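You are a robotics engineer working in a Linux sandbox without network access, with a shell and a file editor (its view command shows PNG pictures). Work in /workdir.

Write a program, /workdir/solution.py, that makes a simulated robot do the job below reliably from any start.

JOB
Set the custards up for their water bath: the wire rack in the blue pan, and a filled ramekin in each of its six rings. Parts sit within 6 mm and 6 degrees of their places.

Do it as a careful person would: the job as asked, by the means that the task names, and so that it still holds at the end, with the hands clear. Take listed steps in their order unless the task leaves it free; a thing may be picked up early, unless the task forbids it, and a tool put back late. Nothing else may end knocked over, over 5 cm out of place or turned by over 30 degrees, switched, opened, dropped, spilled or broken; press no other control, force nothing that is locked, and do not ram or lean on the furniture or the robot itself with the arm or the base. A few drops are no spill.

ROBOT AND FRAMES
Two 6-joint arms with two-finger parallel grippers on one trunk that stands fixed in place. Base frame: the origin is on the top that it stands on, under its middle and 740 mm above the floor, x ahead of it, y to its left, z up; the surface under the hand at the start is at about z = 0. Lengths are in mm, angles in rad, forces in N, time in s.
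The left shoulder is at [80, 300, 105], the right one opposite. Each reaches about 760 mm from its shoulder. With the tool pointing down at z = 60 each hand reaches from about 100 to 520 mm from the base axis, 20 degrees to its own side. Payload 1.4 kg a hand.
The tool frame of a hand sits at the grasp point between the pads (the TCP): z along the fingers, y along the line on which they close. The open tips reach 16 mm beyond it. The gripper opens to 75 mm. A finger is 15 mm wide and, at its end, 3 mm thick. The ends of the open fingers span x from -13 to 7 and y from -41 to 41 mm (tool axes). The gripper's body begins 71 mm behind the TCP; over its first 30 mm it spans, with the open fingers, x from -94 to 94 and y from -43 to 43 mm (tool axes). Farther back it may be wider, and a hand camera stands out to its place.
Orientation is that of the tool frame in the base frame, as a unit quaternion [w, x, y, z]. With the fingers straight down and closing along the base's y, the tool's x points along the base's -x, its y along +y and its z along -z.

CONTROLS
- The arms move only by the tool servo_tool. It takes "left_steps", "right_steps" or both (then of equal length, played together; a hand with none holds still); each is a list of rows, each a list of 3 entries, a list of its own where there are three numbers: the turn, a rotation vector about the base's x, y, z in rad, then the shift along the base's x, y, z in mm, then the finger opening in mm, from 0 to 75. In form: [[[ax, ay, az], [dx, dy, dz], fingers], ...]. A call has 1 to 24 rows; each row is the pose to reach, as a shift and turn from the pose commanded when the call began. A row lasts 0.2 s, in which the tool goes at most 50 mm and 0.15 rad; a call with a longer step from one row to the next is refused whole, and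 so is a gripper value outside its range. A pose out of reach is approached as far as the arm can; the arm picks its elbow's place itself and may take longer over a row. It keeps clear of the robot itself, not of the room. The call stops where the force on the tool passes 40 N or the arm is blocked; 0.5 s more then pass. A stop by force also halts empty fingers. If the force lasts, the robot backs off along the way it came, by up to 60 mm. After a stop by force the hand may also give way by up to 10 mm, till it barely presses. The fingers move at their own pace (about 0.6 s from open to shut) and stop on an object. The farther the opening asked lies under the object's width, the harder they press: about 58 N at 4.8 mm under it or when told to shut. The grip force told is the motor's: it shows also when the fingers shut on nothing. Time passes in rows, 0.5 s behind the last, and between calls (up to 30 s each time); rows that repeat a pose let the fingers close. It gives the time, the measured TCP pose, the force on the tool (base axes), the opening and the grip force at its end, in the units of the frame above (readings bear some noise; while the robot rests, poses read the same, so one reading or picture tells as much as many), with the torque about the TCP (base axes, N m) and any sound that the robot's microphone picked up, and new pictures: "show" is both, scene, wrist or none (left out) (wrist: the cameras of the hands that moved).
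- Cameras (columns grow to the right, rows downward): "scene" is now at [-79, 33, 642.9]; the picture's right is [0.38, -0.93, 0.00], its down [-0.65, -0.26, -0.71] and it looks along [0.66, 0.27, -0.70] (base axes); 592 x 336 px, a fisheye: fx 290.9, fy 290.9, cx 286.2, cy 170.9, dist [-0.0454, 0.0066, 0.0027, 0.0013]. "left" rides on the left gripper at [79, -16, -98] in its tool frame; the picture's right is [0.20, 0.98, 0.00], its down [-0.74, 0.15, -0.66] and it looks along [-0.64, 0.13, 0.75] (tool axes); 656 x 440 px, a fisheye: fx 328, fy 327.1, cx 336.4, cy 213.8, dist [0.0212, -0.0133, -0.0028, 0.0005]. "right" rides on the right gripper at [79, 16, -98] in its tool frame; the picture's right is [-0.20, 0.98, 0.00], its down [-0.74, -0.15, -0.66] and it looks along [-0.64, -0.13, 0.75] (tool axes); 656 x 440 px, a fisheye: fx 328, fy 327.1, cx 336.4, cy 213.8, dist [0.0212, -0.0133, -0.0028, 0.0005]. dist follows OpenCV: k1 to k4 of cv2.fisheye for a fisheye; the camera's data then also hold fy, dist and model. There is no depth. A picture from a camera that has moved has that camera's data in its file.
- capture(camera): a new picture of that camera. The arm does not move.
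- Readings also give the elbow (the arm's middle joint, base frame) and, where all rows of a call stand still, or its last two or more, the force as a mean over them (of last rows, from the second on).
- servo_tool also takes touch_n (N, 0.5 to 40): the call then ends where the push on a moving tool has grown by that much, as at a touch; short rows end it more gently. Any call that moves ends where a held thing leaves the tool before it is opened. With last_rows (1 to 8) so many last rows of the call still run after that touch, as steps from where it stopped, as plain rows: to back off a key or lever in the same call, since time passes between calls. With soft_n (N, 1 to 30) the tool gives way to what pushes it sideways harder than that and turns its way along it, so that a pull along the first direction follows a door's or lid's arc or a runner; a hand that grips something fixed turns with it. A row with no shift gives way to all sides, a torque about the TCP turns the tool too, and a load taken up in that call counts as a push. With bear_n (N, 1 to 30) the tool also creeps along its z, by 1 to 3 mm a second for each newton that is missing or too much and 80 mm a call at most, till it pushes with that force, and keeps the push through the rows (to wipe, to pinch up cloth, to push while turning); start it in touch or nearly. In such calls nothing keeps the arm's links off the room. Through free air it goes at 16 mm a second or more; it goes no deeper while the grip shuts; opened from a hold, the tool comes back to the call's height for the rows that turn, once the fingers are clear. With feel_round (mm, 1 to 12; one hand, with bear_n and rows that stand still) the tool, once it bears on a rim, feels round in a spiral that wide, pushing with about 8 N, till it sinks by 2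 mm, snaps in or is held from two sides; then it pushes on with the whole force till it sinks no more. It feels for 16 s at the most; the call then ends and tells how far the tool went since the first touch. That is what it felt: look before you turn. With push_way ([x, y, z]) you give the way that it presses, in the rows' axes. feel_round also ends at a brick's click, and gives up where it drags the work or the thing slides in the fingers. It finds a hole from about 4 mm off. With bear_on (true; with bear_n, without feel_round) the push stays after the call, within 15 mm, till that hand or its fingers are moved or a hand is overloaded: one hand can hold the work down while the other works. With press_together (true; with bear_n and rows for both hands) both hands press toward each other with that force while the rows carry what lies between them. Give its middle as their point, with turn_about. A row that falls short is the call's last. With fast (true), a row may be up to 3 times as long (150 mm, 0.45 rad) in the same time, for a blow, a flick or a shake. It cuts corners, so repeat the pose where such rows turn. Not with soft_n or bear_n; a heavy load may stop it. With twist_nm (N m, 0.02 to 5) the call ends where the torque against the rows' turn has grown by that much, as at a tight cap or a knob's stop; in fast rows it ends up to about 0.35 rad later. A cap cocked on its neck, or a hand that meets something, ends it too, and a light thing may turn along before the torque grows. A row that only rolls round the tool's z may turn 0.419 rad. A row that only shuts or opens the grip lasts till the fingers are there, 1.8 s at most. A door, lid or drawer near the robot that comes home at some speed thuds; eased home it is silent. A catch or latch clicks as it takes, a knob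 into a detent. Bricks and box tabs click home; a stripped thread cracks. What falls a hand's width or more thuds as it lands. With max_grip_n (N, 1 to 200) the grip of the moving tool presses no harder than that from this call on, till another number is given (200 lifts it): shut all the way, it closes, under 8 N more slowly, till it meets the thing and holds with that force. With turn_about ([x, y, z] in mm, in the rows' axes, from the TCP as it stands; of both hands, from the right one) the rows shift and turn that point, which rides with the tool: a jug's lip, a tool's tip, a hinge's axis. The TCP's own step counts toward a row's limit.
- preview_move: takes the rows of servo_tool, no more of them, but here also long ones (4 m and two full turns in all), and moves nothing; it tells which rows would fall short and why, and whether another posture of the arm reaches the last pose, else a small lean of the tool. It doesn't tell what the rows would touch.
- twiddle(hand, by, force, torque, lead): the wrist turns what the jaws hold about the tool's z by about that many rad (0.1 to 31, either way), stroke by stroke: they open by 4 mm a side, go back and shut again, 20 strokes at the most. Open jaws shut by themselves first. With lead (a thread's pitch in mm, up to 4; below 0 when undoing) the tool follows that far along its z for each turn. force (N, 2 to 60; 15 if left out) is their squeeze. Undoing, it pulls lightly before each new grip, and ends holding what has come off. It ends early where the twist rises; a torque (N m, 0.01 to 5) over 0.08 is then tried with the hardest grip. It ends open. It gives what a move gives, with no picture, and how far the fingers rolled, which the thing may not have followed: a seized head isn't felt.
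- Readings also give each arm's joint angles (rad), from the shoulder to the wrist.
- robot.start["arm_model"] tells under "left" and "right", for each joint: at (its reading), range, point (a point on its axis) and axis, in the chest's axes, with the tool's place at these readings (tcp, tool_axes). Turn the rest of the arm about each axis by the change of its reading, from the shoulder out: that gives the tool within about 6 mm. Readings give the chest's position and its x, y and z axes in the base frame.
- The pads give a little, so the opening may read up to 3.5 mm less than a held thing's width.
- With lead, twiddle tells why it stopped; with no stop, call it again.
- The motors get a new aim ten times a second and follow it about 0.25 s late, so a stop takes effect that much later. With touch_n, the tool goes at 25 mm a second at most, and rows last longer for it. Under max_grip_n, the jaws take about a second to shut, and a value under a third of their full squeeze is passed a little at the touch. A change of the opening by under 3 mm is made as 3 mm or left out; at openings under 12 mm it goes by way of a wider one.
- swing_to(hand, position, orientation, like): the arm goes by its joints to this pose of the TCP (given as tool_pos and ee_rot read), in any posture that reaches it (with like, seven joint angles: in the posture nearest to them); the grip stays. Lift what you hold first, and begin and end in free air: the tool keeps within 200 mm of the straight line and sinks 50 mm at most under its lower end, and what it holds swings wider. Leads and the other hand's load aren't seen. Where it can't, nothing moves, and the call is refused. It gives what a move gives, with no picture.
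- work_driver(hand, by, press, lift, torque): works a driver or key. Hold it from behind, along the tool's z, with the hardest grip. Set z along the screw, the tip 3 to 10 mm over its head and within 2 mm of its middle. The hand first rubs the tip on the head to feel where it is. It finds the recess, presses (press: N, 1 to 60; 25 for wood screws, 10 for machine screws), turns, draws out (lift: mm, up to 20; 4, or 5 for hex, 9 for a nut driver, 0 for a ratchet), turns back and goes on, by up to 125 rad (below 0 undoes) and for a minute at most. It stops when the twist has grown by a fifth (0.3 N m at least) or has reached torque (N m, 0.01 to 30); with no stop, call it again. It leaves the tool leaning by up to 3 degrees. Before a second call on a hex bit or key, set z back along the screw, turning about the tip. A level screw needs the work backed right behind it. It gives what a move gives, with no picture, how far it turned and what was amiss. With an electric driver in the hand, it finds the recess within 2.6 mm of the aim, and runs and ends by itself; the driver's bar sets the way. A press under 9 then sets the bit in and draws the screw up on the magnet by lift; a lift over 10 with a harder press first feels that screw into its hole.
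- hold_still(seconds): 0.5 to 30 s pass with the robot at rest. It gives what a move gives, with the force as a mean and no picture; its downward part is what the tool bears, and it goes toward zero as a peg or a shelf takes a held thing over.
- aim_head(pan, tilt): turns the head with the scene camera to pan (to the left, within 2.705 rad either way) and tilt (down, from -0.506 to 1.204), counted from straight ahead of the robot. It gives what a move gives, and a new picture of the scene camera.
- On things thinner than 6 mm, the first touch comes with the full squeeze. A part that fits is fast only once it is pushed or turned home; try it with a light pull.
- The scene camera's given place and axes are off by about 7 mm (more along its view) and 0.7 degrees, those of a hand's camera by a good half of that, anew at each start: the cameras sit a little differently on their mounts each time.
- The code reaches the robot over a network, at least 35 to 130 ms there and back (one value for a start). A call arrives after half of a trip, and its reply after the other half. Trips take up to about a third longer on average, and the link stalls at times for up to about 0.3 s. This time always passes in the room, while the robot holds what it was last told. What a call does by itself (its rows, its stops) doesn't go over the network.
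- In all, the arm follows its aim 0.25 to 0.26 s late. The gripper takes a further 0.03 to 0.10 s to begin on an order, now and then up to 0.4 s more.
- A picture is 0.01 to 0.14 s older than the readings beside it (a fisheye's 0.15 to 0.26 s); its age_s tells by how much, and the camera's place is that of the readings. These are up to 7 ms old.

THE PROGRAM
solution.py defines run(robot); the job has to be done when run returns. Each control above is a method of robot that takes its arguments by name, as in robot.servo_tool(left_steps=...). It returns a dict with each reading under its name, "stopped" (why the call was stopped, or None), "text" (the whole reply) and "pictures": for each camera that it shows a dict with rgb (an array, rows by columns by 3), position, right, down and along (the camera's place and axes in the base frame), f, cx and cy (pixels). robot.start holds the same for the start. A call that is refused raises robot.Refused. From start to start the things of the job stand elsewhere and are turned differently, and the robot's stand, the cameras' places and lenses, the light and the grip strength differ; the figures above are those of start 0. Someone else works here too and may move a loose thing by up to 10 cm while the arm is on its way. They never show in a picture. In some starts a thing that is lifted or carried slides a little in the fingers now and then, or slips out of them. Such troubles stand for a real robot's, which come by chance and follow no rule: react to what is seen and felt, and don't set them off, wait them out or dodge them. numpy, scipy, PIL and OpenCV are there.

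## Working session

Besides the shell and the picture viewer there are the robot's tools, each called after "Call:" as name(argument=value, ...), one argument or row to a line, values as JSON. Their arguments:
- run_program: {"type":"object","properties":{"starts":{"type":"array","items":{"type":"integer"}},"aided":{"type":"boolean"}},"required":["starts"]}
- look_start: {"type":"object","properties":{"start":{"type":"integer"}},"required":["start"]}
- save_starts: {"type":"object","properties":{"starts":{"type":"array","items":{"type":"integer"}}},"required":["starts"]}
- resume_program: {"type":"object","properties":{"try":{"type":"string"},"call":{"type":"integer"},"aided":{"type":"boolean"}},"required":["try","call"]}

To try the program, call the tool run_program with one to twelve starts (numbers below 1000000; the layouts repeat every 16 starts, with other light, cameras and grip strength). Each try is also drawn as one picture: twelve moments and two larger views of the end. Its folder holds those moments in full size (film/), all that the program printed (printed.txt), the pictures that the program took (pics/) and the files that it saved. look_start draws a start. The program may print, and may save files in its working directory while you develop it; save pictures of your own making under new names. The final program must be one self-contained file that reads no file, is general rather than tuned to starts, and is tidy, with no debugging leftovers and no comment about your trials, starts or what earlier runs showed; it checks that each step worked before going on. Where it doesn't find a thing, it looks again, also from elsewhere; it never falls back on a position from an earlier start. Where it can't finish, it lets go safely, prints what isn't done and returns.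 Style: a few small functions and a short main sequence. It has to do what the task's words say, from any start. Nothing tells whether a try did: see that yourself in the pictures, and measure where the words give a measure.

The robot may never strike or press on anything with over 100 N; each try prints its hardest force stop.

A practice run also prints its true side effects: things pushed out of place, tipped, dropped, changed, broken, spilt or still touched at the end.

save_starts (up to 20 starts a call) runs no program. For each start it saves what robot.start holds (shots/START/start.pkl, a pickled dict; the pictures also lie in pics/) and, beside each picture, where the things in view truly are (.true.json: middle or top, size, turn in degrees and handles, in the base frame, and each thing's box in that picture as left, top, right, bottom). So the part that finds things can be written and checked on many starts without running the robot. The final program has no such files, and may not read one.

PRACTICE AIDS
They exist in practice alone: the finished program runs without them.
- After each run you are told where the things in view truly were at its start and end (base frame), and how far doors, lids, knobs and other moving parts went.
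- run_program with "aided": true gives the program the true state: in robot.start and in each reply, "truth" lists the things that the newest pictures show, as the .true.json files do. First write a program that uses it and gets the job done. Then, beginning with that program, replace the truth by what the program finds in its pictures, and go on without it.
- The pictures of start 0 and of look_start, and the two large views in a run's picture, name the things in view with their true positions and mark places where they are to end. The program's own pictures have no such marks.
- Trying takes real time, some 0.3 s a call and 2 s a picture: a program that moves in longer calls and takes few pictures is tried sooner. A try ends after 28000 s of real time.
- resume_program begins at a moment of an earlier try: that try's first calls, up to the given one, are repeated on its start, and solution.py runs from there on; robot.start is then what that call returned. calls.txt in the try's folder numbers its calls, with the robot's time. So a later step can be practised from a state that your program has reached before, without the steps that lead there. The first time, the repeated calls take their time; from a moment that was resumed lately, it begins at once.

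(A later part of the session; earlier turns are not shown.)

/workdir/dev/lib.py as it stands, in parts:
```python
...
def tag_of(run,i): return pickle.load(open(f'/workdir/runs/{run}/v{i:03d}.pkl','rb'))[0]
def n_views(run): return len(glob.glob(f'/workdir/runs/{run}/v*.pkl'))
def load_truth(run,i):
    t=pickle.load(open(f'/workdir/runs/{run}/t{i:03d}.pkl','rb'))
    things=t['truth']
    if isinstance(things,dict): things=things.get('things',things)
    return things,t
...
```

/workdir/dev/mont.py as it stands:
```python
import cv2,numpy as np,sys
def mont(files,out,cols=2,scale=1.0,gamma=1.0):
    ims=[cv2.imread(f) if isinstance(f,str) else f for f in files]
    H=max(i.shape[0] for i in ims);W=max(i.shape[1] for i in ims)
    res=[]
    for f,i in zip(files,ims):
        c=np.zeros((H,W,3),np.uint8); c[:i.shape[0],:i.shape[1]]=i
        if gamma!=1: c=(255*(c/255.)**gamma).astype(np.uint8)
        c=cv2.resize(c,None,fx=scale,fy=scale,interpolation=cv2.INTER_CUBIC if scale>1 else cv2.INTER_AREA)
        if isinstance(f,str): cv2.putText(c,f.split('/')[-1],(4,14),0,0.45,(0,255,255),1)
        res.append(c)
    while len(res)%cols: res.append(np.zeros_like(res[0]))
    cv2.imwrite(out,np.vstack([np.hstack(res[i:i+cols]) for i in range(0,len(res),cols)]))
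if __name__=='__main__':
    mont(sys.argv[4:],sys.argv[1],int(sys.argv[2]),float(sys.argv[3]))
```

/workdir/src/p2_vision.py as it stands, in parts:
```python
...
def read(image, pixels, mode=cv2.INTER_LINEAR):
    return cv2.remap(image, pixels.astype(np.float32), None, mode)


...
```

```bash
cd /workdir && cat src/p3_arm.py src/p4_task.py
```

```text
# ---------------------------------------------------------------- the arms

JOINTS = [0, 1, 3, 4, 5, 6]
POINTING_DOWN = turn([0, 180, 0])
MM_PER_DEGREE = np.array([3, 3, 3, 1, 1, 1])

# A thing seen in the tool frame, the true height of its origin if known, and whether
# it is the thing of the sighting before.
Sighting = namedtuple("Sighting", "joints pose height again")


class Arm:
    """One arm, its camera, and a running estimate of how far its joints' readings are off."""

    def __init__(self, robot, side):
        self.robot, self.side, self.reading = robot, side, robot.start
        model, chest = robot.start["arm_model"][side], robot.start["chest position"]
        self.rest, self.limits = (np.degrees(model[key])[JOINTS] for key in ("at", "range"))
        self.axes = unit(np.array(model["axis"])[JOINTS])
        self.points = np.array(model["point"])[JOINTS] + chest
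        self.rest_tool = frame(np.add(model["tcp"], chest), model["tool_axes"])
        self.base = shift(self.points[0] * [1, 1, 0])
        self.errors = np.zeros(9)
        self.sightings = []
        self.opening = min(self.width, 75.0)
        self.held = np.eye(4)    # pose of what the hand holds, in the tool frame
        self.trail = []          # poses that it was taken to since it was grasped
        self.mount = self.measure_mount(robot.start["pictures"][side])

    @property
    def joints(self):
        return np.degrees(self.reading[self.side + "_joint angles"])[JOINTS]

    @property
    def width(self):
        return self.reading[self.side + "_grip_width"]

    @property
    def holds(self):
        return self.opening == 0 and self.width > 1.5

    @property
    def tool(self):
        return self.true_tool(self.joints, self.errors)

    @property
    def load(self):
        """The pose of what the hand holds; of the tool, if it holds nothing."""
        return self.tool @ self.held

    def bearing_to(self, pose):
        return bearing(pose[:3, 3] - self.base[:3, 3])

    def chain(self, joints):
        """The tool's pose at these joint angles, and how it changes with each of them."""
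        pose, points, axes = np.eye(4), [], []
        for point, axis, angle in zip(self.points, self.axes, joints - self.rest):
            points.append(apply(pose, point))
            axes.append(pose[:3, :3] @ axis)
            link = turn(axis * angle)
            link[:3, 3] = point - link[:3, :3] @ point
            pose = pose @ link
        pose = pose @ self.rest_tool
        return pose, np.hstack([axes, np.radians(np.cross(axes, pose[:3, 3] - points))]).T

    def true_tool(self, joints, errors):
        return shift(errors[6:]) @ self.chain(joints + errors[:6])[0]

    def solve(self, pose, joints=None, margin=0.5):
        """Joint readings that bring the tool to the pose or near it, and the miss that is left."""
        if joints is None:
            joints = self.rest + np.eye(6)[0] * self.axes[0, 2] * self.bearing_to(pose)
        for _ in range(20):
            reached, slope = self.chain(joints + self.errors[:6])
            miss = step_between(shift(self.errors[6:]) @ reached, pose) * MM_PER_DEGREE
            if np.linalg.norm(miss) < 0.05:
                break
            slope *= MM_PER_DEGREE[:, None]
            step = np.linalg.solve(slope.T @ slope + 0.01 * np.eye(6), slope.T @ miss)
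            step *= min(1, 30 / np.abs(step).max())
            joints = np.clip(joints + step, self.limits[:, 0] + margin, self.limits[:, 1] - margin)
        return joints, np.linalg.norm(miss)

    def reaches(self, pose, margin=3.0):
        return self.solve(pose, margin=margin)[1] < 0.5

    def measure_mount(self, picture):
        """The camera's pose in the tool frame, from where its picture shows the fingers."""
        view = View(picture)
        guesses = [shift(along * view.pose[:3, 2]) @ self.tool for along in (-12, -4, 4, 12)]
        fingers = best_fit(view, lambda eye: finger_outline(self.width), guesses, (0.3, 0.3, 15, 15), 4)
        return inverse(fingers.pose if fingers.match > 0.5 else self.tool) @ view.pose

    def look(self):
        picture = self.robot.capture(camera=self.side)["pictures"][self.side]
        view = View(picture, self.tool @ self.mount)
        hide_fingers(view, self.tool, self.width)
        return view

    def learn(self, pose, height, again):
        """Refine the joints' errors from a level thing just seen; gives its corrected pose."""
        seen = inverse(self.tool) @ pose
        self.sightings = self.sightings[-29:] + [Sighting(self.joints, seen, height, again)]

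        def misfit(errors):
            poses = [self.true_tool(s.joints, errors) @ s.pose for s in self.sightings]
            terms = [errors[:6] / [1.5, 1.5, 1.5, 3, 3, 3],
                     (self.true_tool(self.rest, errors) - self.rest_tool)[:3, 3] / 5]
            for s, now, before in zip(self.sightings, poses, poses[:1] + poses):
                terms.append(np.r_[np.degrees(now[:2, 2]) / 0.6, (now[2, 3] - s.height) / 2])
                if s.again:
                    terms.append(step_between(before, now)[2:5] / [0.6, 2.5, 2.5])
            return np.concatenate(terms)

        self.errors = least_squares(misfit, self.errors, loss="soft_l1", max_nfev=15).x
        note("learn", self.side, self.errors, p6(self.tool @ seen))  # dev
        return self.tool @ seen

    def play(self, path):
        """Drive through these joint readings, a row each."""
        poses = [self.chain(joints)[0] for joints in [self.joints, *path]]
        for first in range(0, len(path), 24):
            steps = [step_between(poses[first], pose) for pose in poses[first + 1:first + 25]]
            rows = [[np.radians(s[:3]).tolist(), s[3:].tolist(), self.opening] for s in steps]
            self.reading = self.robot.servo_tool(**{self.side + "_steps": rows})
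            if self.reading["stopped"]:
                raise Trouble(self.reading["stopped"])

    def move(self, pose, pace=25.0):
        """Take the load straight to the pose, by at most pace mm a row."""
        start = self.load
        self.trail.append(start)
        step = step_between(start, pose)
        length = max(np.linalg.norm(step[3:]), np.linalg.norm(step[:3]) * 6)
        path = [self.joints]
        for share in eased(length / pace):
            path.append(self.solve(nudged(start, step * share) @ inverse(self.held), path[-1])[0])
        self.play(path[1:])

    def settle(self, pose, pace=15.0, within=2.0):
        """Move to the pose, then take up what the soft joints leave over."""
        self.move(pose, pace)
        for _ in range(3):
            miss = step_between(self.load, pose)
            if np.linalg.norm(miss * [2, 2, 2, 1, 1, 1]) < within:
                break
            self.move(nudged(self.load, 0.7 * miss))

    def swing(self, pose):
        """Take the empty hand to the pose by turning the joints evenly."""
        start, end = self.joints, self.solve(pose)[0]
        probe = [self.chain(joints)[0] for joints in np.linspace(start, end, 9)]
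        steps = np.array([step_between(a, b) for a, b in zip(probe, probe[1:])])
        rows = 8 * max(np.linalg.norm(steps[:, :3], axis=1).max() / 7.5, np.linalg.norm(steps[:, 3:], axis=1).max() / 44)
        self.play([start + (end - start) * share for share in eased(rows)])

    def set_fingers(self, opening):
        self.opening, self.held, self.trail = opening, np.eye(4), []
        self.play([self.joints] * 4)


def eased(rows):
    """Shares of a way, a row each, that start and end gently and never step over 1 / rows."""
    count = int(np.ceil(rows)) + 2
    steps = np.minimum(np.minimum(np.arange(count), np.arange(count)[::-1]) + 1, 3.0)
    return np.r_[np.cumsum(steps) / steps.sum(), 1.0]


# ---------------------------------------------------------------- moving about

TRAVEL_Z = 150.0                 # of the empty hand
LOW_Z, HIGH_Z = 126.0, 158.0     # of a carried ramekin's rim: over the others, over the rack's handles
RACK_Z = 80.0                    # of the carried rack's feet
RING_OPENING, WALL_OPENING = 46.0, 22.0


def hand_pose(position, heading, lean):
    """The tool pointing down, its fingers leaning towards the heading."""
    return level_pose(position, heading) @ turn([0, -lean, 0]) @ POINTING_DOWN


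def around(arm, heading, radius, height=0.0):
    return arm.base @ turn(UP * heading) @ shift([radius, 0, height])


def rise(arm):
    """Take the empty hand straight up, leaning it outwards as far as the reach demands."""
    if arm.tool[2, 3] < TRAVEL_Z - 10:
        above = shift(UP * (TRAVEL_Z - arm.tool[2, 3])) @ arm.tool
        across = turn(UP * arm.bearing_to(above))[:3, 1]
        poses = [nudged(above, np.r_[-lean * across, 0, 0, 0]) for lean in range(0, 45, 4)]
        arm.move(next(filter(arm.reaches, poses), above), 30)


def park(arm):
    heading = 45 if arm.side == "left" else -30
    pose = hand_pose(around(arm, heading, 260, TRAVEL_Z)[:3, 3], heading, 10)
    if gap(arm.tool, pose) > 15:
        rise(arm)
        arm.swing(pose)


def look_down_on(arm, target, swivel=0, back=20):
    """A picture of the target from the height of travel."""
    for extra, lean in product((0, 40, -40, 70, -70), range(5, 50, 5)):
        heading = arm.bearing_to(target) + swivel + extra
        spot = level_pose(target[:3, 3], heading) @ shift([-back - 2 * lean, 0, 0])
        spot = around(arm, arm.bearing_to(spot), max(gap(spot, arm.base), 175), TRAVEL_Z)
        pose = hand_pose(spot[:3, 3], heading, lean)
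        right, down, ahead = apply(inverse(pose @ arm.mount), target[:3, 3])
        if abs(right) < 0.7 * ahead and down > -0.45 * ahead and arm.reaches(pose):
            rise(arm)
            arm.swing(pose)
            return arm.look()
    raise Trouble("a thing lies out of reach")


def grasp(arm, thing, pose, grip, opening):
    """Bring the open fingers to the grip, a tool pose in the thing's frame, and shut them."""
    arm.set_fingers(opening)
    for height, pace in ((40, 25), (4, 12)):
        arm.move(pose @ shift(UP * height) @ grip, pace)
        seen = locate(arm.look(), thing, pose)
        if gap(seen, pose) > 25:
            raise Trouble(f"the {thing.name} has been moved")
        pose = seen
    arm.settle(pose @ grip)
    arm.set_fingers(0)
    if not arm.holds:
        raise Trouble(f"the fingers missed the {thing.name}")
    arm.held = inverse(arm.tool) @ pose


def carry(arm, thing, pose, pace=25.0, within=np.inf):
    """Take what the hand holds to the pose and see how it sits in the fingers; gives the picture."""
    arm.settle(pose, pace, within)
    view = arm.look()
    if not arm.holds:
        raise Trouble(f"the {thing.name} slipped out of the fingers")
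    arm.held = inverse(arm.tool) @ locate(view, thing, arm.load)
    return view


def lower(arm, pose, give):
    """Ease the load down to the pose or till it rests, which the arm shows by lagging give mm.

    Gives the height over the pose at which it ended.
    """
    over, lag = arm.load[2, 3] - pose[2, 3], 0.0
    while over > 0.5 and lag < give:
        step = min(max(over / 2, 5), 10)
        arm.move(shift(UP * (over - step)) @ pose)
        over, before = arm.load[2, 3] - pose[2, 3], over
        lag += step - (before - over)
    return over


def let_go(arm, opening):
    arm.set_fingers(opening)
    arm.move(shift(UP * 30) @ arm.tool, 12)
    rise(arm)


def free_hand(arm):
    """Put back what the hand still holds, along the way it came, and lift the hand clear."""
    if arm.holds:
        origin, *way = arm.trail or [arm.load]
        for pose in reversed(way):
            if gap(pose, arm.load) > 10 or pose[2, 3] > arm.load[2, 3] + 10:
                arm.move(pose, 20)
        lower(arm, shift(UP * -10) @ origin, 12)
        let_go(arm, arm.width + 18)
    arm.held = np.eye(4)
    rise(arm)


# ---------------------------------------------------------------- what is known of the table

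class Job:
    def __init__(self, robot):
        self.robot, self.left, self.right = robot, Arm(robot, "left"), Arm(robot, "right")
        self.pan = self.rack = None
        self.setbacks = 0   # in the step at hand
        self.seated = {}    # number of a ring: pose of its ramekin in the rack's frame
        self.loose = []     # poses of the other ramekins

    @property
    def bath(self):
        """The rack as it looks in the pan, with the ramekins set so far."""
        return RACK._replace(outline=partial(bath_outline, list(self.seated.values())), may_tilt=False)

    def seat(self, ring):
        return self.rack @ shift(RINGS[ring] + UP * SEAT_Z)

    def find_bath(self, view):
        self.rack = locate(view, self.bath, self.rack, 130)
        self.pan = shift(UP * -PAN_FLOOR) @ self.rack

    def clearance(self, points):
        """Least distance from the points to the pan, the handles, the leaflet, the ramekins and the arms' feet."""
        x, y, z = apply(inverse(self.pan), points).T
        gaps = [np.maximum(np.abs(box_distance(x, y, PAN_X, PAN_Y) + 3.5) - 3.5, z - PAN_H),
                np.maximum(box_distance(np.abs(x) - HANDLE_X, y, 6.5, 36), z - HANDLE_Z - 10),
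                np.maximum(PAN_Y + 15 + 0.4 * z - y, np.abs(x) - 225)]
        posts = [(cup, RIM_R) for cup in self.loose + [self.rack @ cup for cup in self.seated.values()]]
        for post, radius in posts + [(arm.base @ shift(UP * 200), 70) for arm in (self.left, self.right)]:
            x, y, z = apply(inverse(post), points).T
            gaps.append(np.maximum(np.hypot(x, y) - radius, z))
        return np.min(gaps)


def table_views(job):
    """Pictures of the table: from the head with the arms out of the way, then from the hands."""
    park(job.left)
    park(job.right)
    for pan, tilt in ((0.0, 0.9), (-0.5, 0.9), (0.55, 0.85), (0.0, 1.15)):
        yield View(job.robot.aim_head(pan=pan, tilt=tilt)["pictures"]["scene"])
    for arm, inwards in ((job.left, -1), (job.right, 1)):
        for heading, radius in product((-20, 20, 60), (400, 220)):
            yield look_down_on(arm, around(arm, inwards * heading, radius))
        park(arm)


def find_pan(job):
    for view in table_views(job):
        found = best_fit(view, pan_outline, candidates(view, PAN, np.array([350.0, 150, 0]), 350, 5), (0.3, 5, 20, 1))
        snap("head pan", view, [(pan_outline, found.pose)]); note("head pan", found.match, int(found.count), p6(found.pose))  # dev
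        if found.match > 0.6 and found.count > 90:
            return levelled(facing(found.pose, -90, 180), 0)
    raise Trouble("cannot find the pan")


def find_rack(job):
    arm = job.left
    spots = [around(arm, heading, 400) for heading in (40, 70, 5, -30, -60)]
    for spot in spots if job.rack is None else [job.rack] + spots:
        view = look_down_on(arm, spot)
        found = best_fit(view, rack_outline, candidates(view, RACK, spot[:3, 3] * [1, 1, 0], 200, 7), LOOSE)
        snap("find rack", view, [(rack_outline, found.pose)]); note("find rack", found.match, int(found.count), p6(found.pose))  # dev
        if found.match > 0.7 and found.count > 200:
            return found.pose
    raise Trouble("cannot find the rack")


def calibrate(arm, thing, pose, height, swivels):
    """Learn the arm's errors from several views of a level thing; gives the thing's pose."""
    for count, swivel in enumerate(swivels):
        seen = locate(look_down_on(arm, pose, swivel, 40), thing, pose, 60, LOOSE)
        pose = arm.learn(seen, height, count > 0)
    return pose


def find_ramekins(job):
    """Note the ramekins that are not in their rings, the nearest to the left arm first; gives the picture."""
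    seats = [job.seat(ring) for ring in job.seated]
    for view in table_views(job):
        cups = ramekins_in(view, np.array([350.0, 50]), 480, 20, AFAR)
        job.loose = sorted((cup for cup in cups if all(gap(cup, seat) > 50 for seat in seats)),
                           key=partial(gap, job.left.base))
        if job.loose:
            return view
    raise Trouble("cannot find another ramekin")


def free_spot(job, view):
    """A plain, free patch of the table that both arms reach with ease."""
    colour, handy = cv2.blur(view.blue, (5, 5)), shift([170, 10, 0])

    def cost(spot):
        disc = apply(spot, np.vstack([circle(radius, UP, 16)[0] for radius in (30, 60)]))
        return (gap(spot, handy) + 400 * np.ptp(read(colour, view.pixels(disc)[None]))
                + 5 * max(0, 90 - job.clearance(spot[None, :3, 3])))

    return shift(UP * CUP_H) @ min((shift([x, y, 0]) for x in range(140, 330, 15) for y in range(-110, 140, 15)), key=cost)


# ---------------------------------------------------------------- the rack

def ring_pinch(lean):
    """Fingers inside the two middle rings, both edges of each finger on the wire."""
    return hand_pose(UP * RING_Z, 0, lean) @ shift([7.5, 0, 4.5])


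def pick_rack(job):
    arm = job.left
    rack = facing(job.rack, arm.bearing_to(job.rack) - 25 if gap(job.rack, job.pan) > 100 else -90, 180)
    plans = [(levelled(rack, height), ring_pinch(lean)) for height in (RACK_Z, 50, 25) for lean in (8, 12, 16, 21)]
    plans = [(lifted, grip) for lifted, grip in plans if arm.reaches(lifted @ grip)]
    if not plans:
        raise Trouble("the rack is out of reach")
    lifted, grip = plans[0]
    grasp(arm, RACK, rack, grip, RING_OPENING)
    carry(arm, RACK, lifted, 15)


def set_in_pan(job):
    arm, rack = job.left, job.left.load
    aside = job.pan @ shift([-125, -55, RACK_Z + 20])
    if abs(heading_of(rack) - heading_of(aside)) > 20:
        # The rack is turned well short of the leaflet; the wrist allows the last of the turn only near the pan.
        spot = shift([min(rack[0, 3], aside[0, 3]), rack[1, 3], RACK_Z])
        arm.move(spot @ turn(UP * heading_of(rack)))
        carry(arm, RACK, spot @ turn(UP * max(heading_of(aside), arm.bearing_to(spot) - 105)))
    job.pan = locate(carry(arm, RACK, aside), PAN, job.pan, 130, LEVEL)
    view = carry(arm, RACK, levelled(job.pan, job.pan[2, 3] + RACK_Z), within=2)
    job.pan = locate(view, PAN, job.pan, 130, STEADY)
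    place = levelled(job.pan, job.pan[2, 3] + PAN_FLOOR)
    carry(arm, RACK, shift(UP * 55) @ place, 12)
    arm.settle(shift(UP * 30) @ place, 10, 1.5)
    if lower(arm, shift(UP * -2) @ place, 16) > 12:
        raise Trouble("the rack has caught on the pan's rim")
    job.rack = arm.load
    let_go(arm, RING_OPENING)


def rack_in_place(job):
    """Whether the rack lies flat in the middle of the pan."""
    view = look_down_on(job.left, job.pan, -job.left.bearing_to(job.pan), 60)
    job.rack = facing(locate(view, job.bath._replace(may_tilt=True), job.rack, 130), heading_of(job.pan), 180)
    pan = best_fit(view, pan_outline, around_guess(job.rack @ shift(UP * -PAN_FLOOR), 4), (0.1, 3, 10, 0.3), 5)
    miss = step_between(pan.pose, job.rack)
    note("RACK MISS", pan.match, miss, tilt_of(job.rack), job.rack[2, 3])  # dev
    flat = tilt_of(job.rack) < 3.5 and abs(job.rack[2, 3] - PAN_FLOOR) < 10
    return flat and pan.match > 0.7 and abs(miss[2]) < 4 and np.hypot(*miss[3:5]) < 4.5


def set_rack(job):
    job.pan = find_pan(job)
    job.rack = find_rack(job)
    if not job.left.sightings:
        job.rack = calibrate(job.left, RACK, job.rack, 0, (20, -40))
    if gap(job.rack, job.pan) > 30 or not rack_in_place(job):
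        pick_rack(job)
        set_in_pan(job)
        if not rack_in_place(job):
            raise Trouble("the rack does not sit in the middle of the pan")
    job.rack = calibrate(job.left, job.bath, job.rack, PAN_FLOOR, (-35, 35))


# ---------------------------------------------------------------- the ramekins

HAND = np.vstack([finger_points(corners, side, WALL_OPENING) for side in (-1, 1) for corners in (
    polyline([(7, 2.5, 16), (8, 7, -12), (8.5, 18, -40)], 8)[0], polyline([(-5, 2.5, 16), (-24, 7, -10), (-46, 18, -42)], 8)[0])]
    + list(product((-48, 14, 55, 94), (-40, 0, 40), (-75, -100))))


def wall_pinch(side, lean):
    """Fingers flat on the wall at the ramekin's left or right side, their tips above the custard."""
    return shift([0, side * (RIM_R - 2.6), -4.5]) @ turn([-side * TAPER, 0, 0]) @ hand_pose([0, 0, 0], 0, lean) @ shift([1.5, 0, -11])


def way_out(job, arm, cup):
    """Where a ramekin is lifted to, and from there the nearest place at which the arm moves freely."""
    heading = arm.bearing_to(cup)
    inner = around(arm, heading, np.clip(gap(cup, arm.base) - 90, 260, 380), HIGH_Z)
    foot = np.linspace(cup[:3, 3], inner[:3, 3], 10) * [1, 1, 0] + UP * (HANDLE_Z - 5)
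    x, y, _ = apply(inverse(job.pan), foot).T
    by_handle = box_distance(np.abs(x) - HANDLE_X, y, 6.5, 36).min() < RIM_R + 25
    return levelled(cup, HIGH_Z if by_handle else LOW_Z), inner


def best_posture(job, arm, cup, grip):
    """The cost of working on a ramekin at this pose with this grip, and its frame turned to suit best."""
    options = []
    for swivel in range(-90, 91, 15):
        pose = facing(cup, arm.bearing_to(cup) + swivel)
        options.append((abs(swivel) / 8 + 3 * max(0, 12 - job.clearance(apply(pose @ grip, HAND))), pose))
    for cost, pose in sorted(options, key=lambda option: option[0]):
        if arm.reaches(way_out(job, arm, pose)[0] @ grip) and arm.reaches(pose @ grip):
            return cost, pose
    return np.inf, cup


def best_pinch(job, arm, cup, goal):
    """The grip that suits both the ramekin and its goal best, and the ramekin's frame for it."""
    best = (np.inf, None, None)
    for lean, side in product((12, 17, 22, 27, 32, 37), (-1, 1)):
        if lean < best[0]:
            grip = wall_pinch(side, lean)
            cost, pose = best_posture(job, arm, cup, grip)
            cost += lean + best_posture(job, arm, goal, grip)[0] if cost < np.inf else 0
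            if cost < best[0]:
                best = (cost, grip, pose)
                note("   pinch", side, lean, cost, heading_of(pose) - arm.bearing_to(pose))  # dev
    if best[1] is None:
        raise Trouble("a ramekin is out of reach")
    return best[1:]


def pick_ramekin(job, arm, cup, goal):
    """Take up the loose ramekin nearest to that pose; gives where it stood."""
    seats = [job.seat(ring) for ring in job.seated]
    seen = ramekins_in(look_down_on(arm, cup), cup[:3, 3], 170, 8, LOOSE)
    seen = sorted((other for other in seen if all(gap(other, seat) > 40 for seat in seats)), key=partial(gap, cup))
    if not seen or gap(seen[0], cup) > 60:
        raise Trouble("a ramekin is not where it was seen")
    job.loose = seen[1:] + [other for other in job.loose if all(gap(other, known) > 55 for known in seen + [cup])]
    grip, cup = best_pinch(job, arm, seen[0], goal)
    grasp(arm, RAMEKIN, cup, grip, WALL_OPENING + 6)
    above, inner = way_out(job, arm, cup)
    carry(arm, RAMEKIN, shift(UP * 25) @ cup, 8)
    arm.move(shift(UP * 4) @ above, 15)
    carry(arm, RAMEKIN, inner, 20)
    return cup


def set_on_table(job, arm, spot):
    spot = best_posture(job, arm, spot, inverse(arm.held))[1]
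    above, inner = way_out(job, arm, spot)
    arm.move(inner)
    carry(arm, RAMEKIN, above, 20)
    carry(arm, RAMEKIN, shift(UP * 22) @ spot, 15)
    lower(arm, shift(UP * -8) @ spot, 10)
    cup = arm.load
    let_go(arm, WALL_OPENING)
    return cup


def sight_ring(job, pose, pace, within=np.inf):
    """Carry the ramekin to the pose, and find the rack anew in the same picture."""
    view = carry(job.left, RAMEKIN, pose, pace, within)
    hide_ramekin(view, job.left.load)
    job.find_bath(view)


def set_in_ring(job, ring):
    arm = job.left
    sight_ring(job, way_out(job, arm, job.seat(ring))[1], 25)
    seat = best_posture(job, arm, job.seat(ring), inverse(arm.held))[1]
    heading = heading_of(seat)
    sight_ring(job, way_out(job, arm, seat)[0], 20, 3)
    for height in (45, 27):
        sight_ring(job, shift(UP * height) @ facing(job.seat(ring), heading), 12, 2)
    seat = facing(job.seat(ring), heading)
    arm.settle(shift(UP * 24) @ seat, within=1.5)
    over = lower(arm, shift(UP * -2) @ seat, 10)
    note("OVER", over, step_between(seat, arm.load))  # dev
    if over > 12:
        raise Trouble("a ramekin has caught on its ring")
    let_go(arm, WALL_OPENING)


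def inspect_ring(job, ring):
    """Note whether a ramekin sits right in the ring; gives one that is in the ring's way instead, if any."""
    job.seated.pop(ring, None)
    view = look_down_on(job.left, job.seat(ring), 0, 40)
    cups = ramekins_in(view, job.seat(ring)[:3, 3], 150, 7, LOOSE)
    for cup in cups:
        hide_ramekin(view, cup) if gap(cup, job.seat(ring)) < 95 else None
    job.find_bath(view)
    cup = min(cups, key=partial(gap, job.seat(ring)), default=None)
    if cup is None or gap(cup, job.seat(ring)) > 95:
        return None
    placed = inverse(job.seat(ring)) @ cup
    note("RING MISS", ring, placed[:3, 3], tilt_of(placed))  # dev
    if tilt_of(placed) > 4 or np.linalg.norm(placed[:3, 3]) > 5:
        return cup
    job.seated[ring] = inverse(job.rack) @ cup
    return None


def fetch_ramekin(job):
    """The pose of a ramekin that the left arm can take; one that is too far is first brought nearer."""
    view = find_ramekins(job)
    cup = job.loose[job.setbacks // 3 % len(job.loose)]
    if gap(cup, job.left.base) > 460:
        arm = min(job.left, job.right, key=lambda arm: gap(cup, arm.base))
        if not arm.sightings:
            park(job.left)
            calibrate(arm, job.bath, job.rack, PAN_FLOOR, (20, -20))
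        spot = free_spot(job, view)
        note("RELAY", arm.side, p6(cup), p6(spot))  # dev
        pick_ramekin(job, arm, cup, spot)
        cup = set_on_table(job, arm, spot)
    park(job.right)
    return cup


def fill_ring(job, ring):
    astray = inspect_ring(job, ring)
    if ring not in job.seated:
        cup = fetch_ramekin(job) if astray is None else astray
        note("FILL", ring, p6(cup))  # dev
        pick_ramekin(job, job.left, cup, job.seat(ring))
        set_in_ring(job, ring)
        inspect_ring(job, ring)
    if ring not in job.seated:
        raise Trouble(f"the ramekin does not sit right in ring {ring + 1}")


# ---------------------------------------------------------------- the job

def persist(job, step, *arguments):
    """Try a step till it works, freeing the hands after each setback; gives whether it did."""
    for job.setbacks in range(8):
        try:
            for arm in (job.left, job.right):
                free_hand(arm)
            step(job, *arguments)
            return True
        except (Trouble, job.robot.Refused) as trouble:
            print("Setback:", trouble)
            note("SETBACK", job.left.reading["time_s"], trouble)  # dev
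    return False


def stand_clear(job):
    park(job.left)
    park(job.right)


def run(robot):
    job = Job(robot)
    if persist(job, set_rack):
        for ring in range(6):
            persist(job, fill_ring, ring)
        for ring in list(job.seated):
            persist(job, fill_ring, ring)
        empty = [ring + 1 for ring in range(6) if ring not in job.seated]
        print(f"Not done: no ramekin sits in rings {empty}." if empty else "The rack and all six ramekins are set.")
    else:
        print("Not done: the rack is not in the pan, and no ramekin is set.")
    persist(job, stand_clear)
```

```bash
cd /workdir && cat dev/build.py dev/tail.py dev/lib.py dev/t24.py dev/v.py; ls runs
```

```text
import sys,glob,re
src=''.join(open(f).read() for f in sorted(glob.glob('/workdir/src/p*.py')))
if sys.argv[1:]==['final']:
    src=''.join(l for l in src.splitlines(True) if not l.rstrip().endswith('# dev'))
else:
    src+=open('/workdir/dev/tail.py').read()+''.join(open(f).read() for f in sys.argv[1:])
open('/workdir/solution.py','w').write(src); compile(src,'solution.py','exec'); print(len(src.splitlines()),'lines')


import pickle as _pk
np.set_printoptions(suppress=True, linewidth=200, precision=1)
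_LOG = open("log.txt", "w"); _N = [0]; _VIEWS = []
def note(*a):
    print(*[round(float(x), 2) if isinstance(x, (float, np.floating)) else x for x in a], file=_LOG, flush=True)
def p6(P):
    return np.r_[P[:3, 3], np.degrees(P[:2, 2]), bearing(P[:3, 0])]
def snap(tag, view, items=()):
    im = (255 * (view.rgb[:, :, ::-1] / 255) ** .75).astype(np.uint8)
    im[view.clear == 0] = im[view.clear == 0] * .6
    for outline, pose in items:
        for p in outline(apply(inverse(pose), view.eye)):
            if len(p.points):
                for u in view.pixels(apply(pose, p.points)):
                    if np.abs(u).max() < 2000: cv2.circle(im, (int(round(u[0])), int(round(u[1]))), 1, (0, 255, 0), -1)
    cv2.putText(im, f"{_N[0]} {tag}", (4, 14), 0, .5, (0, 255, 255), 1)
    cv2.imwrite(f"v{_N[0]:03d}.jpg", im, [1, 85]); note("  snap", _N[0], tag)
    _pk.dump((tag, cv2.imencode(".png", view.rgb)[1], view.pose, view.focal, view.centre, view.lens, cv2.imencode(".png", view.clear)[1], [p for o, p in items]), open(f"v{_N[0]:03d}.pkl", "wb"))
    _pk.dump(_TRUTH[0], open(f"t{_N[0]:03d}.pkl", "wb"))
    _N[0] += 1
_play = Arm.play
def _logged_play(self, path):
    try: _play(self, path)
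    finally:
        r = self.reading
        extra = [l[:160] for l in r["text"].split("\n") if any(w in l for w in ("reach", "sound", "heard", "slip", "meet", "thud"))]
        note("    .", self.side[0], "t", r["time_s"], "n", len(path), "at", self.load[:3, 3], "miss", step_between(self.chain(path[-1])[0], self.chain(self.joints)[0]), "F", r[self.side + "_contact_force"], "w", self.width, r["stopped"] or "", extra or "")
Arm.play = _logged_play

_TRUTH = [None]
class _Spy:
    def __init__(self, robot): self._r = robot
    def __getattr__(self, name):
        thing = getattr(self._r, name)
        if name not in ("capture", "aim_head"): return thing
        def call(**k):
            r = thing(**k); _TRUTH[0] = dict(truth=r.get("truth"), arms={a.side: (a.tool, a.held, a.mount, a.width, a.joints, a.errors) for a in _ARMS}, camera=k.get("camera", "scene")); return r
        return call
_ARMS = []
_init = Arm.__init__
def _spied_init(self, robot, side): _init(self, robot, side); _ARMS.append(self)
Arm.__init__ = _spied_init
_SETBACKS = [0]; _MAX_SETBACKS = 4
_note = note
def note(*a):
    _note(*a)
    if a and isinstance(a[0], str) and a[0] == "SETBACK":
        _SETBACKS[0] += 1
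        if _SETBACKS[0] >= _MAX_SETBACKS: raise SystemExit("too many setbacks")
_run = run
def run(robot): _run(_Spy(robot))
import sys,pickle,json,glob
sys.path.insert(0,'/workdir/dev')
for f in sorted(glob.glob('/workdir/src/p*.py')): exec(compile(open(f).read(),f,'exec'))
from mont import mont
np.set_printoptions(suppress=True,linewidth=200,precision=2)
def read_pose(st,h):
    q=st[h+'_ee_rot']; P=shift(st[h+'_tool_pos']); P[:3,:3]=Rotation.from_quat([*q[1:],q[0]]).as_matrix(); return P
def overlay(view,items,sc=1,mask=True):
    im=(255*(view.rgb[:,:,::-1]/255)**.75).astype(np.uint8)
    if mask: im[view.clear==0]//=2
    im=cv2.resize(im,None,fx=sc,fy=sc,interpolation=cv2.INTER_CUBIC)
    for outline,pose,*col in items:
        for p in outline(apply(inverse(pose),view.eye)):
            for u in (view.pixels(apply(pose,p.points))+.5)*sc-.5: cv2.circle(im,(int(round(u[0])),int(round(u[1]))),1,col[0] if col else (0,255,0) if p.probe is not custard_probe else (255,0,0),-1)
    return im
def truth0(s):
    th={}
    for c in ['scene','left','right']:
        for t in json.load(open(f'/workdir/shots/{s}/pics/000_{c}.true.json'))['things']: th[(t['name'],tuple(t['centre']))]=t
    return list(th.values())

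def note(*a): print(*[round(float(x),2) if isinstance(x,(float,np.floating)) else x for x in a])
def snap(*a): pass
def p6(P): return np.r_[P[:3,3],np.degrees(P[:2,2]),bearing(P[:3,0])]
def load_view(run,i):
    tag,rgb,pose,focal,centre,lens,clear,poses=pickle.load(open(f'/workdir/runs/{run}/v{i:03d}.pkl','rb'))
    v=View(dict(rgb=cv2.imdecode(rgb,1),f=focal[0],fy=focal[1],cx=centre[0],cy=centre[1],dist=lens[:4][::-1]),pose); v.clear=cv2.imdecode(clear,0); return v,poses
import os
def tag_of(run,i): return pickle.load(open(f'/workdir/runs/{run}/v{i:03d}.pkl','rb'))[0]
def n_views(run): return len(glob.glob(f'/workdir/runs/{run}/v*.pkl'))
def load_truth(run,i):
    t=pickle.load(open(f'/workdir/runs/{run}/t{i:03d}.pkl','rb'))
    things=t['truth']
    if isinstance(things,dict): things=things.get('things',things)
    return things,t
def true_pose(t):
    c=np.array(t['centre'],float)
    dz={'enamel pan':-25,'wire rack':-47.3,'filled ramekin':24.5}[t['name']]
    return level_pose(c+UP*dz,t['yaw'])
exec(open('/workdir/dev/lib.py').read())
import time
note=lambda *a:None
np.set_printoptions(precision=1)
def hand_views(runs):
    for run in runs:
        for i in range(n_views(run)):
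            if tag_of(run,i)=='cups':
                v,_=load_view(run,i)
                if v.eye[2]<400: yield run,i,v
if __name__=='__main__':
  ims=[];t0=time.time()
  for run,i,v in list(hand_views(['015_start4']))[::4][:20]:
    c=v.eye+v.pose[:3,2]*(v.eye[2]-50)/-v.pose[2,2]*0.75
    cups=ramekins_in(v,c,170,8,LOOSE)
    im=overlay(v,[(ramekin_outline,c) for c in cups],1); cv2.putText(im,str(i),(5,25),0,1,(0,255,255),2); ims.append(im)
  print(len(ims),time.time()-t0); mont(ims,'pics/a.png',4,0.55)
import sys; sys.path.insert(0,'/workdir/dev')
from mont import *
run,cols,scale=sys.argv[1],int(sys.argv[2]),float(sys.argv[3])
mont([cv2.imread(f'/workdir/runs/{run}/v{int(i):03d}.jpg') for i in sys.argv[4:]],'/workdir/pics/a.png',cols,scale)
002_start1
003_start0
004_start0
005_start13
005_start14
005_start2
005_start3
005_start5
005_start9
006_start0
007_start0
007_start2
008_start0
009_start0
010_start0
011_start0
011_start1
011_start2
011_start3
011_start4
011_start5
012_start3
013_start0
013_start3
013_start4
014_start4
015_start4
016_start1
016_start4
016_start6
```

View /workdir/start0/pics/000_scene.png

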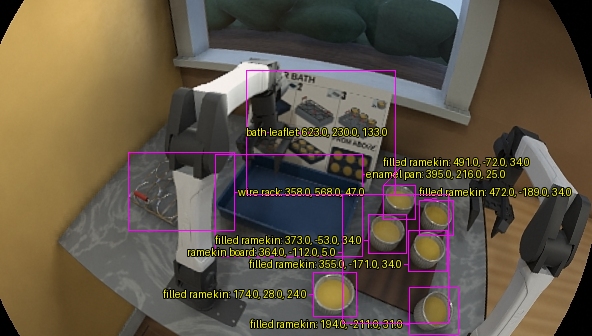

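```bash
cd /workdir && export OMP_NUM_THREADS=1 && python3 dev/t24.py; cat dev/mont.py; python3 - <<'E'
exec(open('/workdir/dev/lib.py').read())
th,t=load_truth('016_start4',40)
print(th); print(t.keys())
for r in ['016_start4','016_start1','016_start6','015_start4']:
    print(r,n_views(r),[ (i,tag_of(r,i)) for i in range(n_views(r)) if tag_of(r,i)=='cups'])
E
```

```text
20 24.481847524642944
import cv2,numpy as np,sys
def mont(files,out,cols=2,scale=1.0,gamma=1.0):
    ims=[cv2.imread(f) if isinstance(f,str) else f for f in files]
    H=max(i.shape[0] for i in ims);W=max(i.shape[1] for i in ims)
    res=[]
    for f,i in zip(files,ims):
        c=np.zeros((H,W,3),np.uint8); c[:i.shape[0],:i.shape[1]]=i
        if gamma!=1: c=(255*(c/255.)**gamma).astype(np.uint8)
        c=cv2.resize(c,None,fx=scale,fy=scale,interpolation=cv2.INTER_CUBIC if scale>1 else cv2.INTER_AREA)
        if isinstance(f,str): cv2.putText(c,f.split('/')[-1],(4,14),0,0.45,(0,255,255),1)
        res.append(c)
    while len(res)%cols: res.append(np.zeros_like(res[0]))
    cv2.imwrite(out,np.vstack([np.hstack(res[i:i+cols]) for i in range(0,len(res),cols)]))
if __name__=='__main__':
    mont(sys.argv[4:],sys.argv[1],int(sys.argv[2]),float(sys.argv[3]))
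[{'name': 'enamel pan', 'centre': [389.0, 224.0, 25.0], 'size': [336.0, 226.0, 50.0], 'yaw': -90.0, 'tilt': 0, 'foot_top_z': [0.0, 50.0]}, {'name': 'wire rack', 'centre': [390.0, 226.0, 51.0], 'size': [325.0, 210.0, 94.0], 'yaw': -90.0, 'tilt': 0, 'foot_top_z': [4.0, 99.0], 'handles': [[390.0, 382.0, 92.0], [389.0, 70.0, 92.0]]}, {'name': 'filled ramekin', 'centre': [181.0, -256.0, 24.0], 'size': [88.0, 88.0, 49.0], 'yaw': 100.0, 'tilt': 0, 'foot_top_z': [0.0, 49.0]}, {'name': 'filled ramekin', 'centre': [385.0, -153.0, 34.0], 'size': [88.0, 88.0, 49.0], 'yaw': -1.0, 'tilt': 0, 'foot_top_z': [10.0, 59.0]}, {'name': 'filled ramekin', 'centre': [539.0, -187.0, 30.0], 'size': [88.0, 88.0, 49.0], 'yaw': 67.0, 'tilt': 8, 'foot_top_z': [-3.0, 62.0]}, {'name': 'filled ramekin', 'centre': [356.0, 328.0, 131.0], 'size': [88.0, 88.0, 49.0], 'yaw': 90.0, 'tilt': 2, 'foot_top_z': [105.0, 157.0]}, {'name': 'filled ramekin', 'centre': [337.0, -42.0, 34.0], 'size': [88.0, 88.0, 49.0], 'yaw': 4.0, 'tilt': 0, 'foot_top_z': [10.0, 59.0]}, {'name': 'filled ramekin', 'centre': [494.0, -64.0, 34.0], 'size': [88.0, 88.0, 49.0], 'yaw': 174.0, 'tilt': 0, 'foot_top_z': [10.0, 59.0]}, {'name': 'bath leaflet', 'centre': [627.0, 212.0, 133.0], 'size': [420.0, 193.0, 265.0], 'yaw': -91.0, 'tilt': 0, 'foot_top_z': [0.0, 265.0]}, {'name': 'ramekin board', 'centre': [339.0, -102.0, 5.0], 'size': [210.0, 325.0, 10.0], 'yaw': -88.0, 'tilt': 0, 'foot_top_z': [0.0, 10.0]}]
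dict_keys(['truth', 'arms', 'camera'])
016_start4 82 [(16, 'cups'), (18, 'cups'), (19, 'cups'), (32, 'cups'), (34, 'cups'), (35, 'cups'), (48, 'cups'), (50, 'cups'), (51, 'cups'), (64, 'cups'), (66, 'cups'), (68, 'cups'), (69, 'cups')]
016_start1 76 [(28, 'cups'), (30, 'cups'), (31, 'cups'), (44, 'cups'), (46, 'cups'), (47, 'cups'), (60, 'cups'), (62, 'cups'), (63, 'cups')]
016_start6 43 []
015_start4 415 [(16, 'cups'), (18, 'cups'), (19, 'cups'), (32, 'cups'), (34, 'cups'), (35, 'cups'), (48, 'cups'), (50, 'cups'), (51, 'cups'), (64, 'cups'), (66, 'cups'), (67, 'cups'), (80, 'cups'), (82, 'cups'), (83, 'cups'), (96, 'cups'), (98, 'cups'), (100, 'cups'), (101, 'cups'), (114, 'cups'), (116, 'cups'), (117, 'cups'), (130, 'cups'), (132, 'cups'), (134, 'cups'), (135, 'cups'), (136, 'cups'), (138, 'cups'), (141, 'cups'), (143, 'cups'), (144, 'cups'), (146, 'cups'), (147, 'cups'), (149, 'cups'), (150, 'cups'), (157, 'cups'), (170, 'cups'), (172, 'cups'), (173, 'cups'), (175, 'cups'), (176, 'cups'), (189, 'cups'), (191, 'cups'), (193, 'cups'), (206, 'cups'), (208, 'cups'), (210, 'cups'), (211, 'cups'), (224, 'cups'), (226, 'cups'), (227, 'cups'), (228, 'cups'), (230, 'cups'), (231, 'cups'), (232, 'cups'), (234, 'cups'), (235, 'cups'), (248, 'cups'), (250, 'cups'), (251, 'cups'), (253, 'cups'), (254, 'cups'), (256, 'cups'), (257, 'cups'), (270, 'cups'), (272, 'cups'), (273, 'cups'), (286, 'cups'), (288, 'cups'), (289, 'cups'), (302, 'cups'), (304, 'cups'), (306, 'cups'), (307, 'cups'), (309, 'cups'), (310, 'cups'), (312, 'cups'), (313, 'cups'), (326, 'cups'), (328, 'cups'), (329, 'cups'), (331, 'cups'), (332, 'cups'), (334, 'cups'), (335, 'cups'), (336, 'cups'), (338, 'cups'), (339, 'cups'), (340, 'cups'), (342, 'cups'), (343, 'cups'), (344, 'cups'), (346, 'cups'), (347, 'cups'),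 (348, 'cups'), (350, 'cups'), (351, 'cups'), (352, 'cups'), (354, 'cups'), (355, 'cups'), (356, 'cups'), (358, 'cups'), (359, 'cups'), (361, 'cups'), (362, 'cups'), (364, 'cups'), (365, 'cups'), (378, 'cups'), (380, 'cups'), (382, 'cups'), (384, 'cups'), (385, 'cups'), (386, 'cups'), (388, 'cups'), (389, 'cups'), (390, 'cups'), (392, 'cups'), (393, 'cups'), (395, 'cups'), (397, 'cups'), (398, 'cups'), (411, 'cups'), (413, 'cups')]
```

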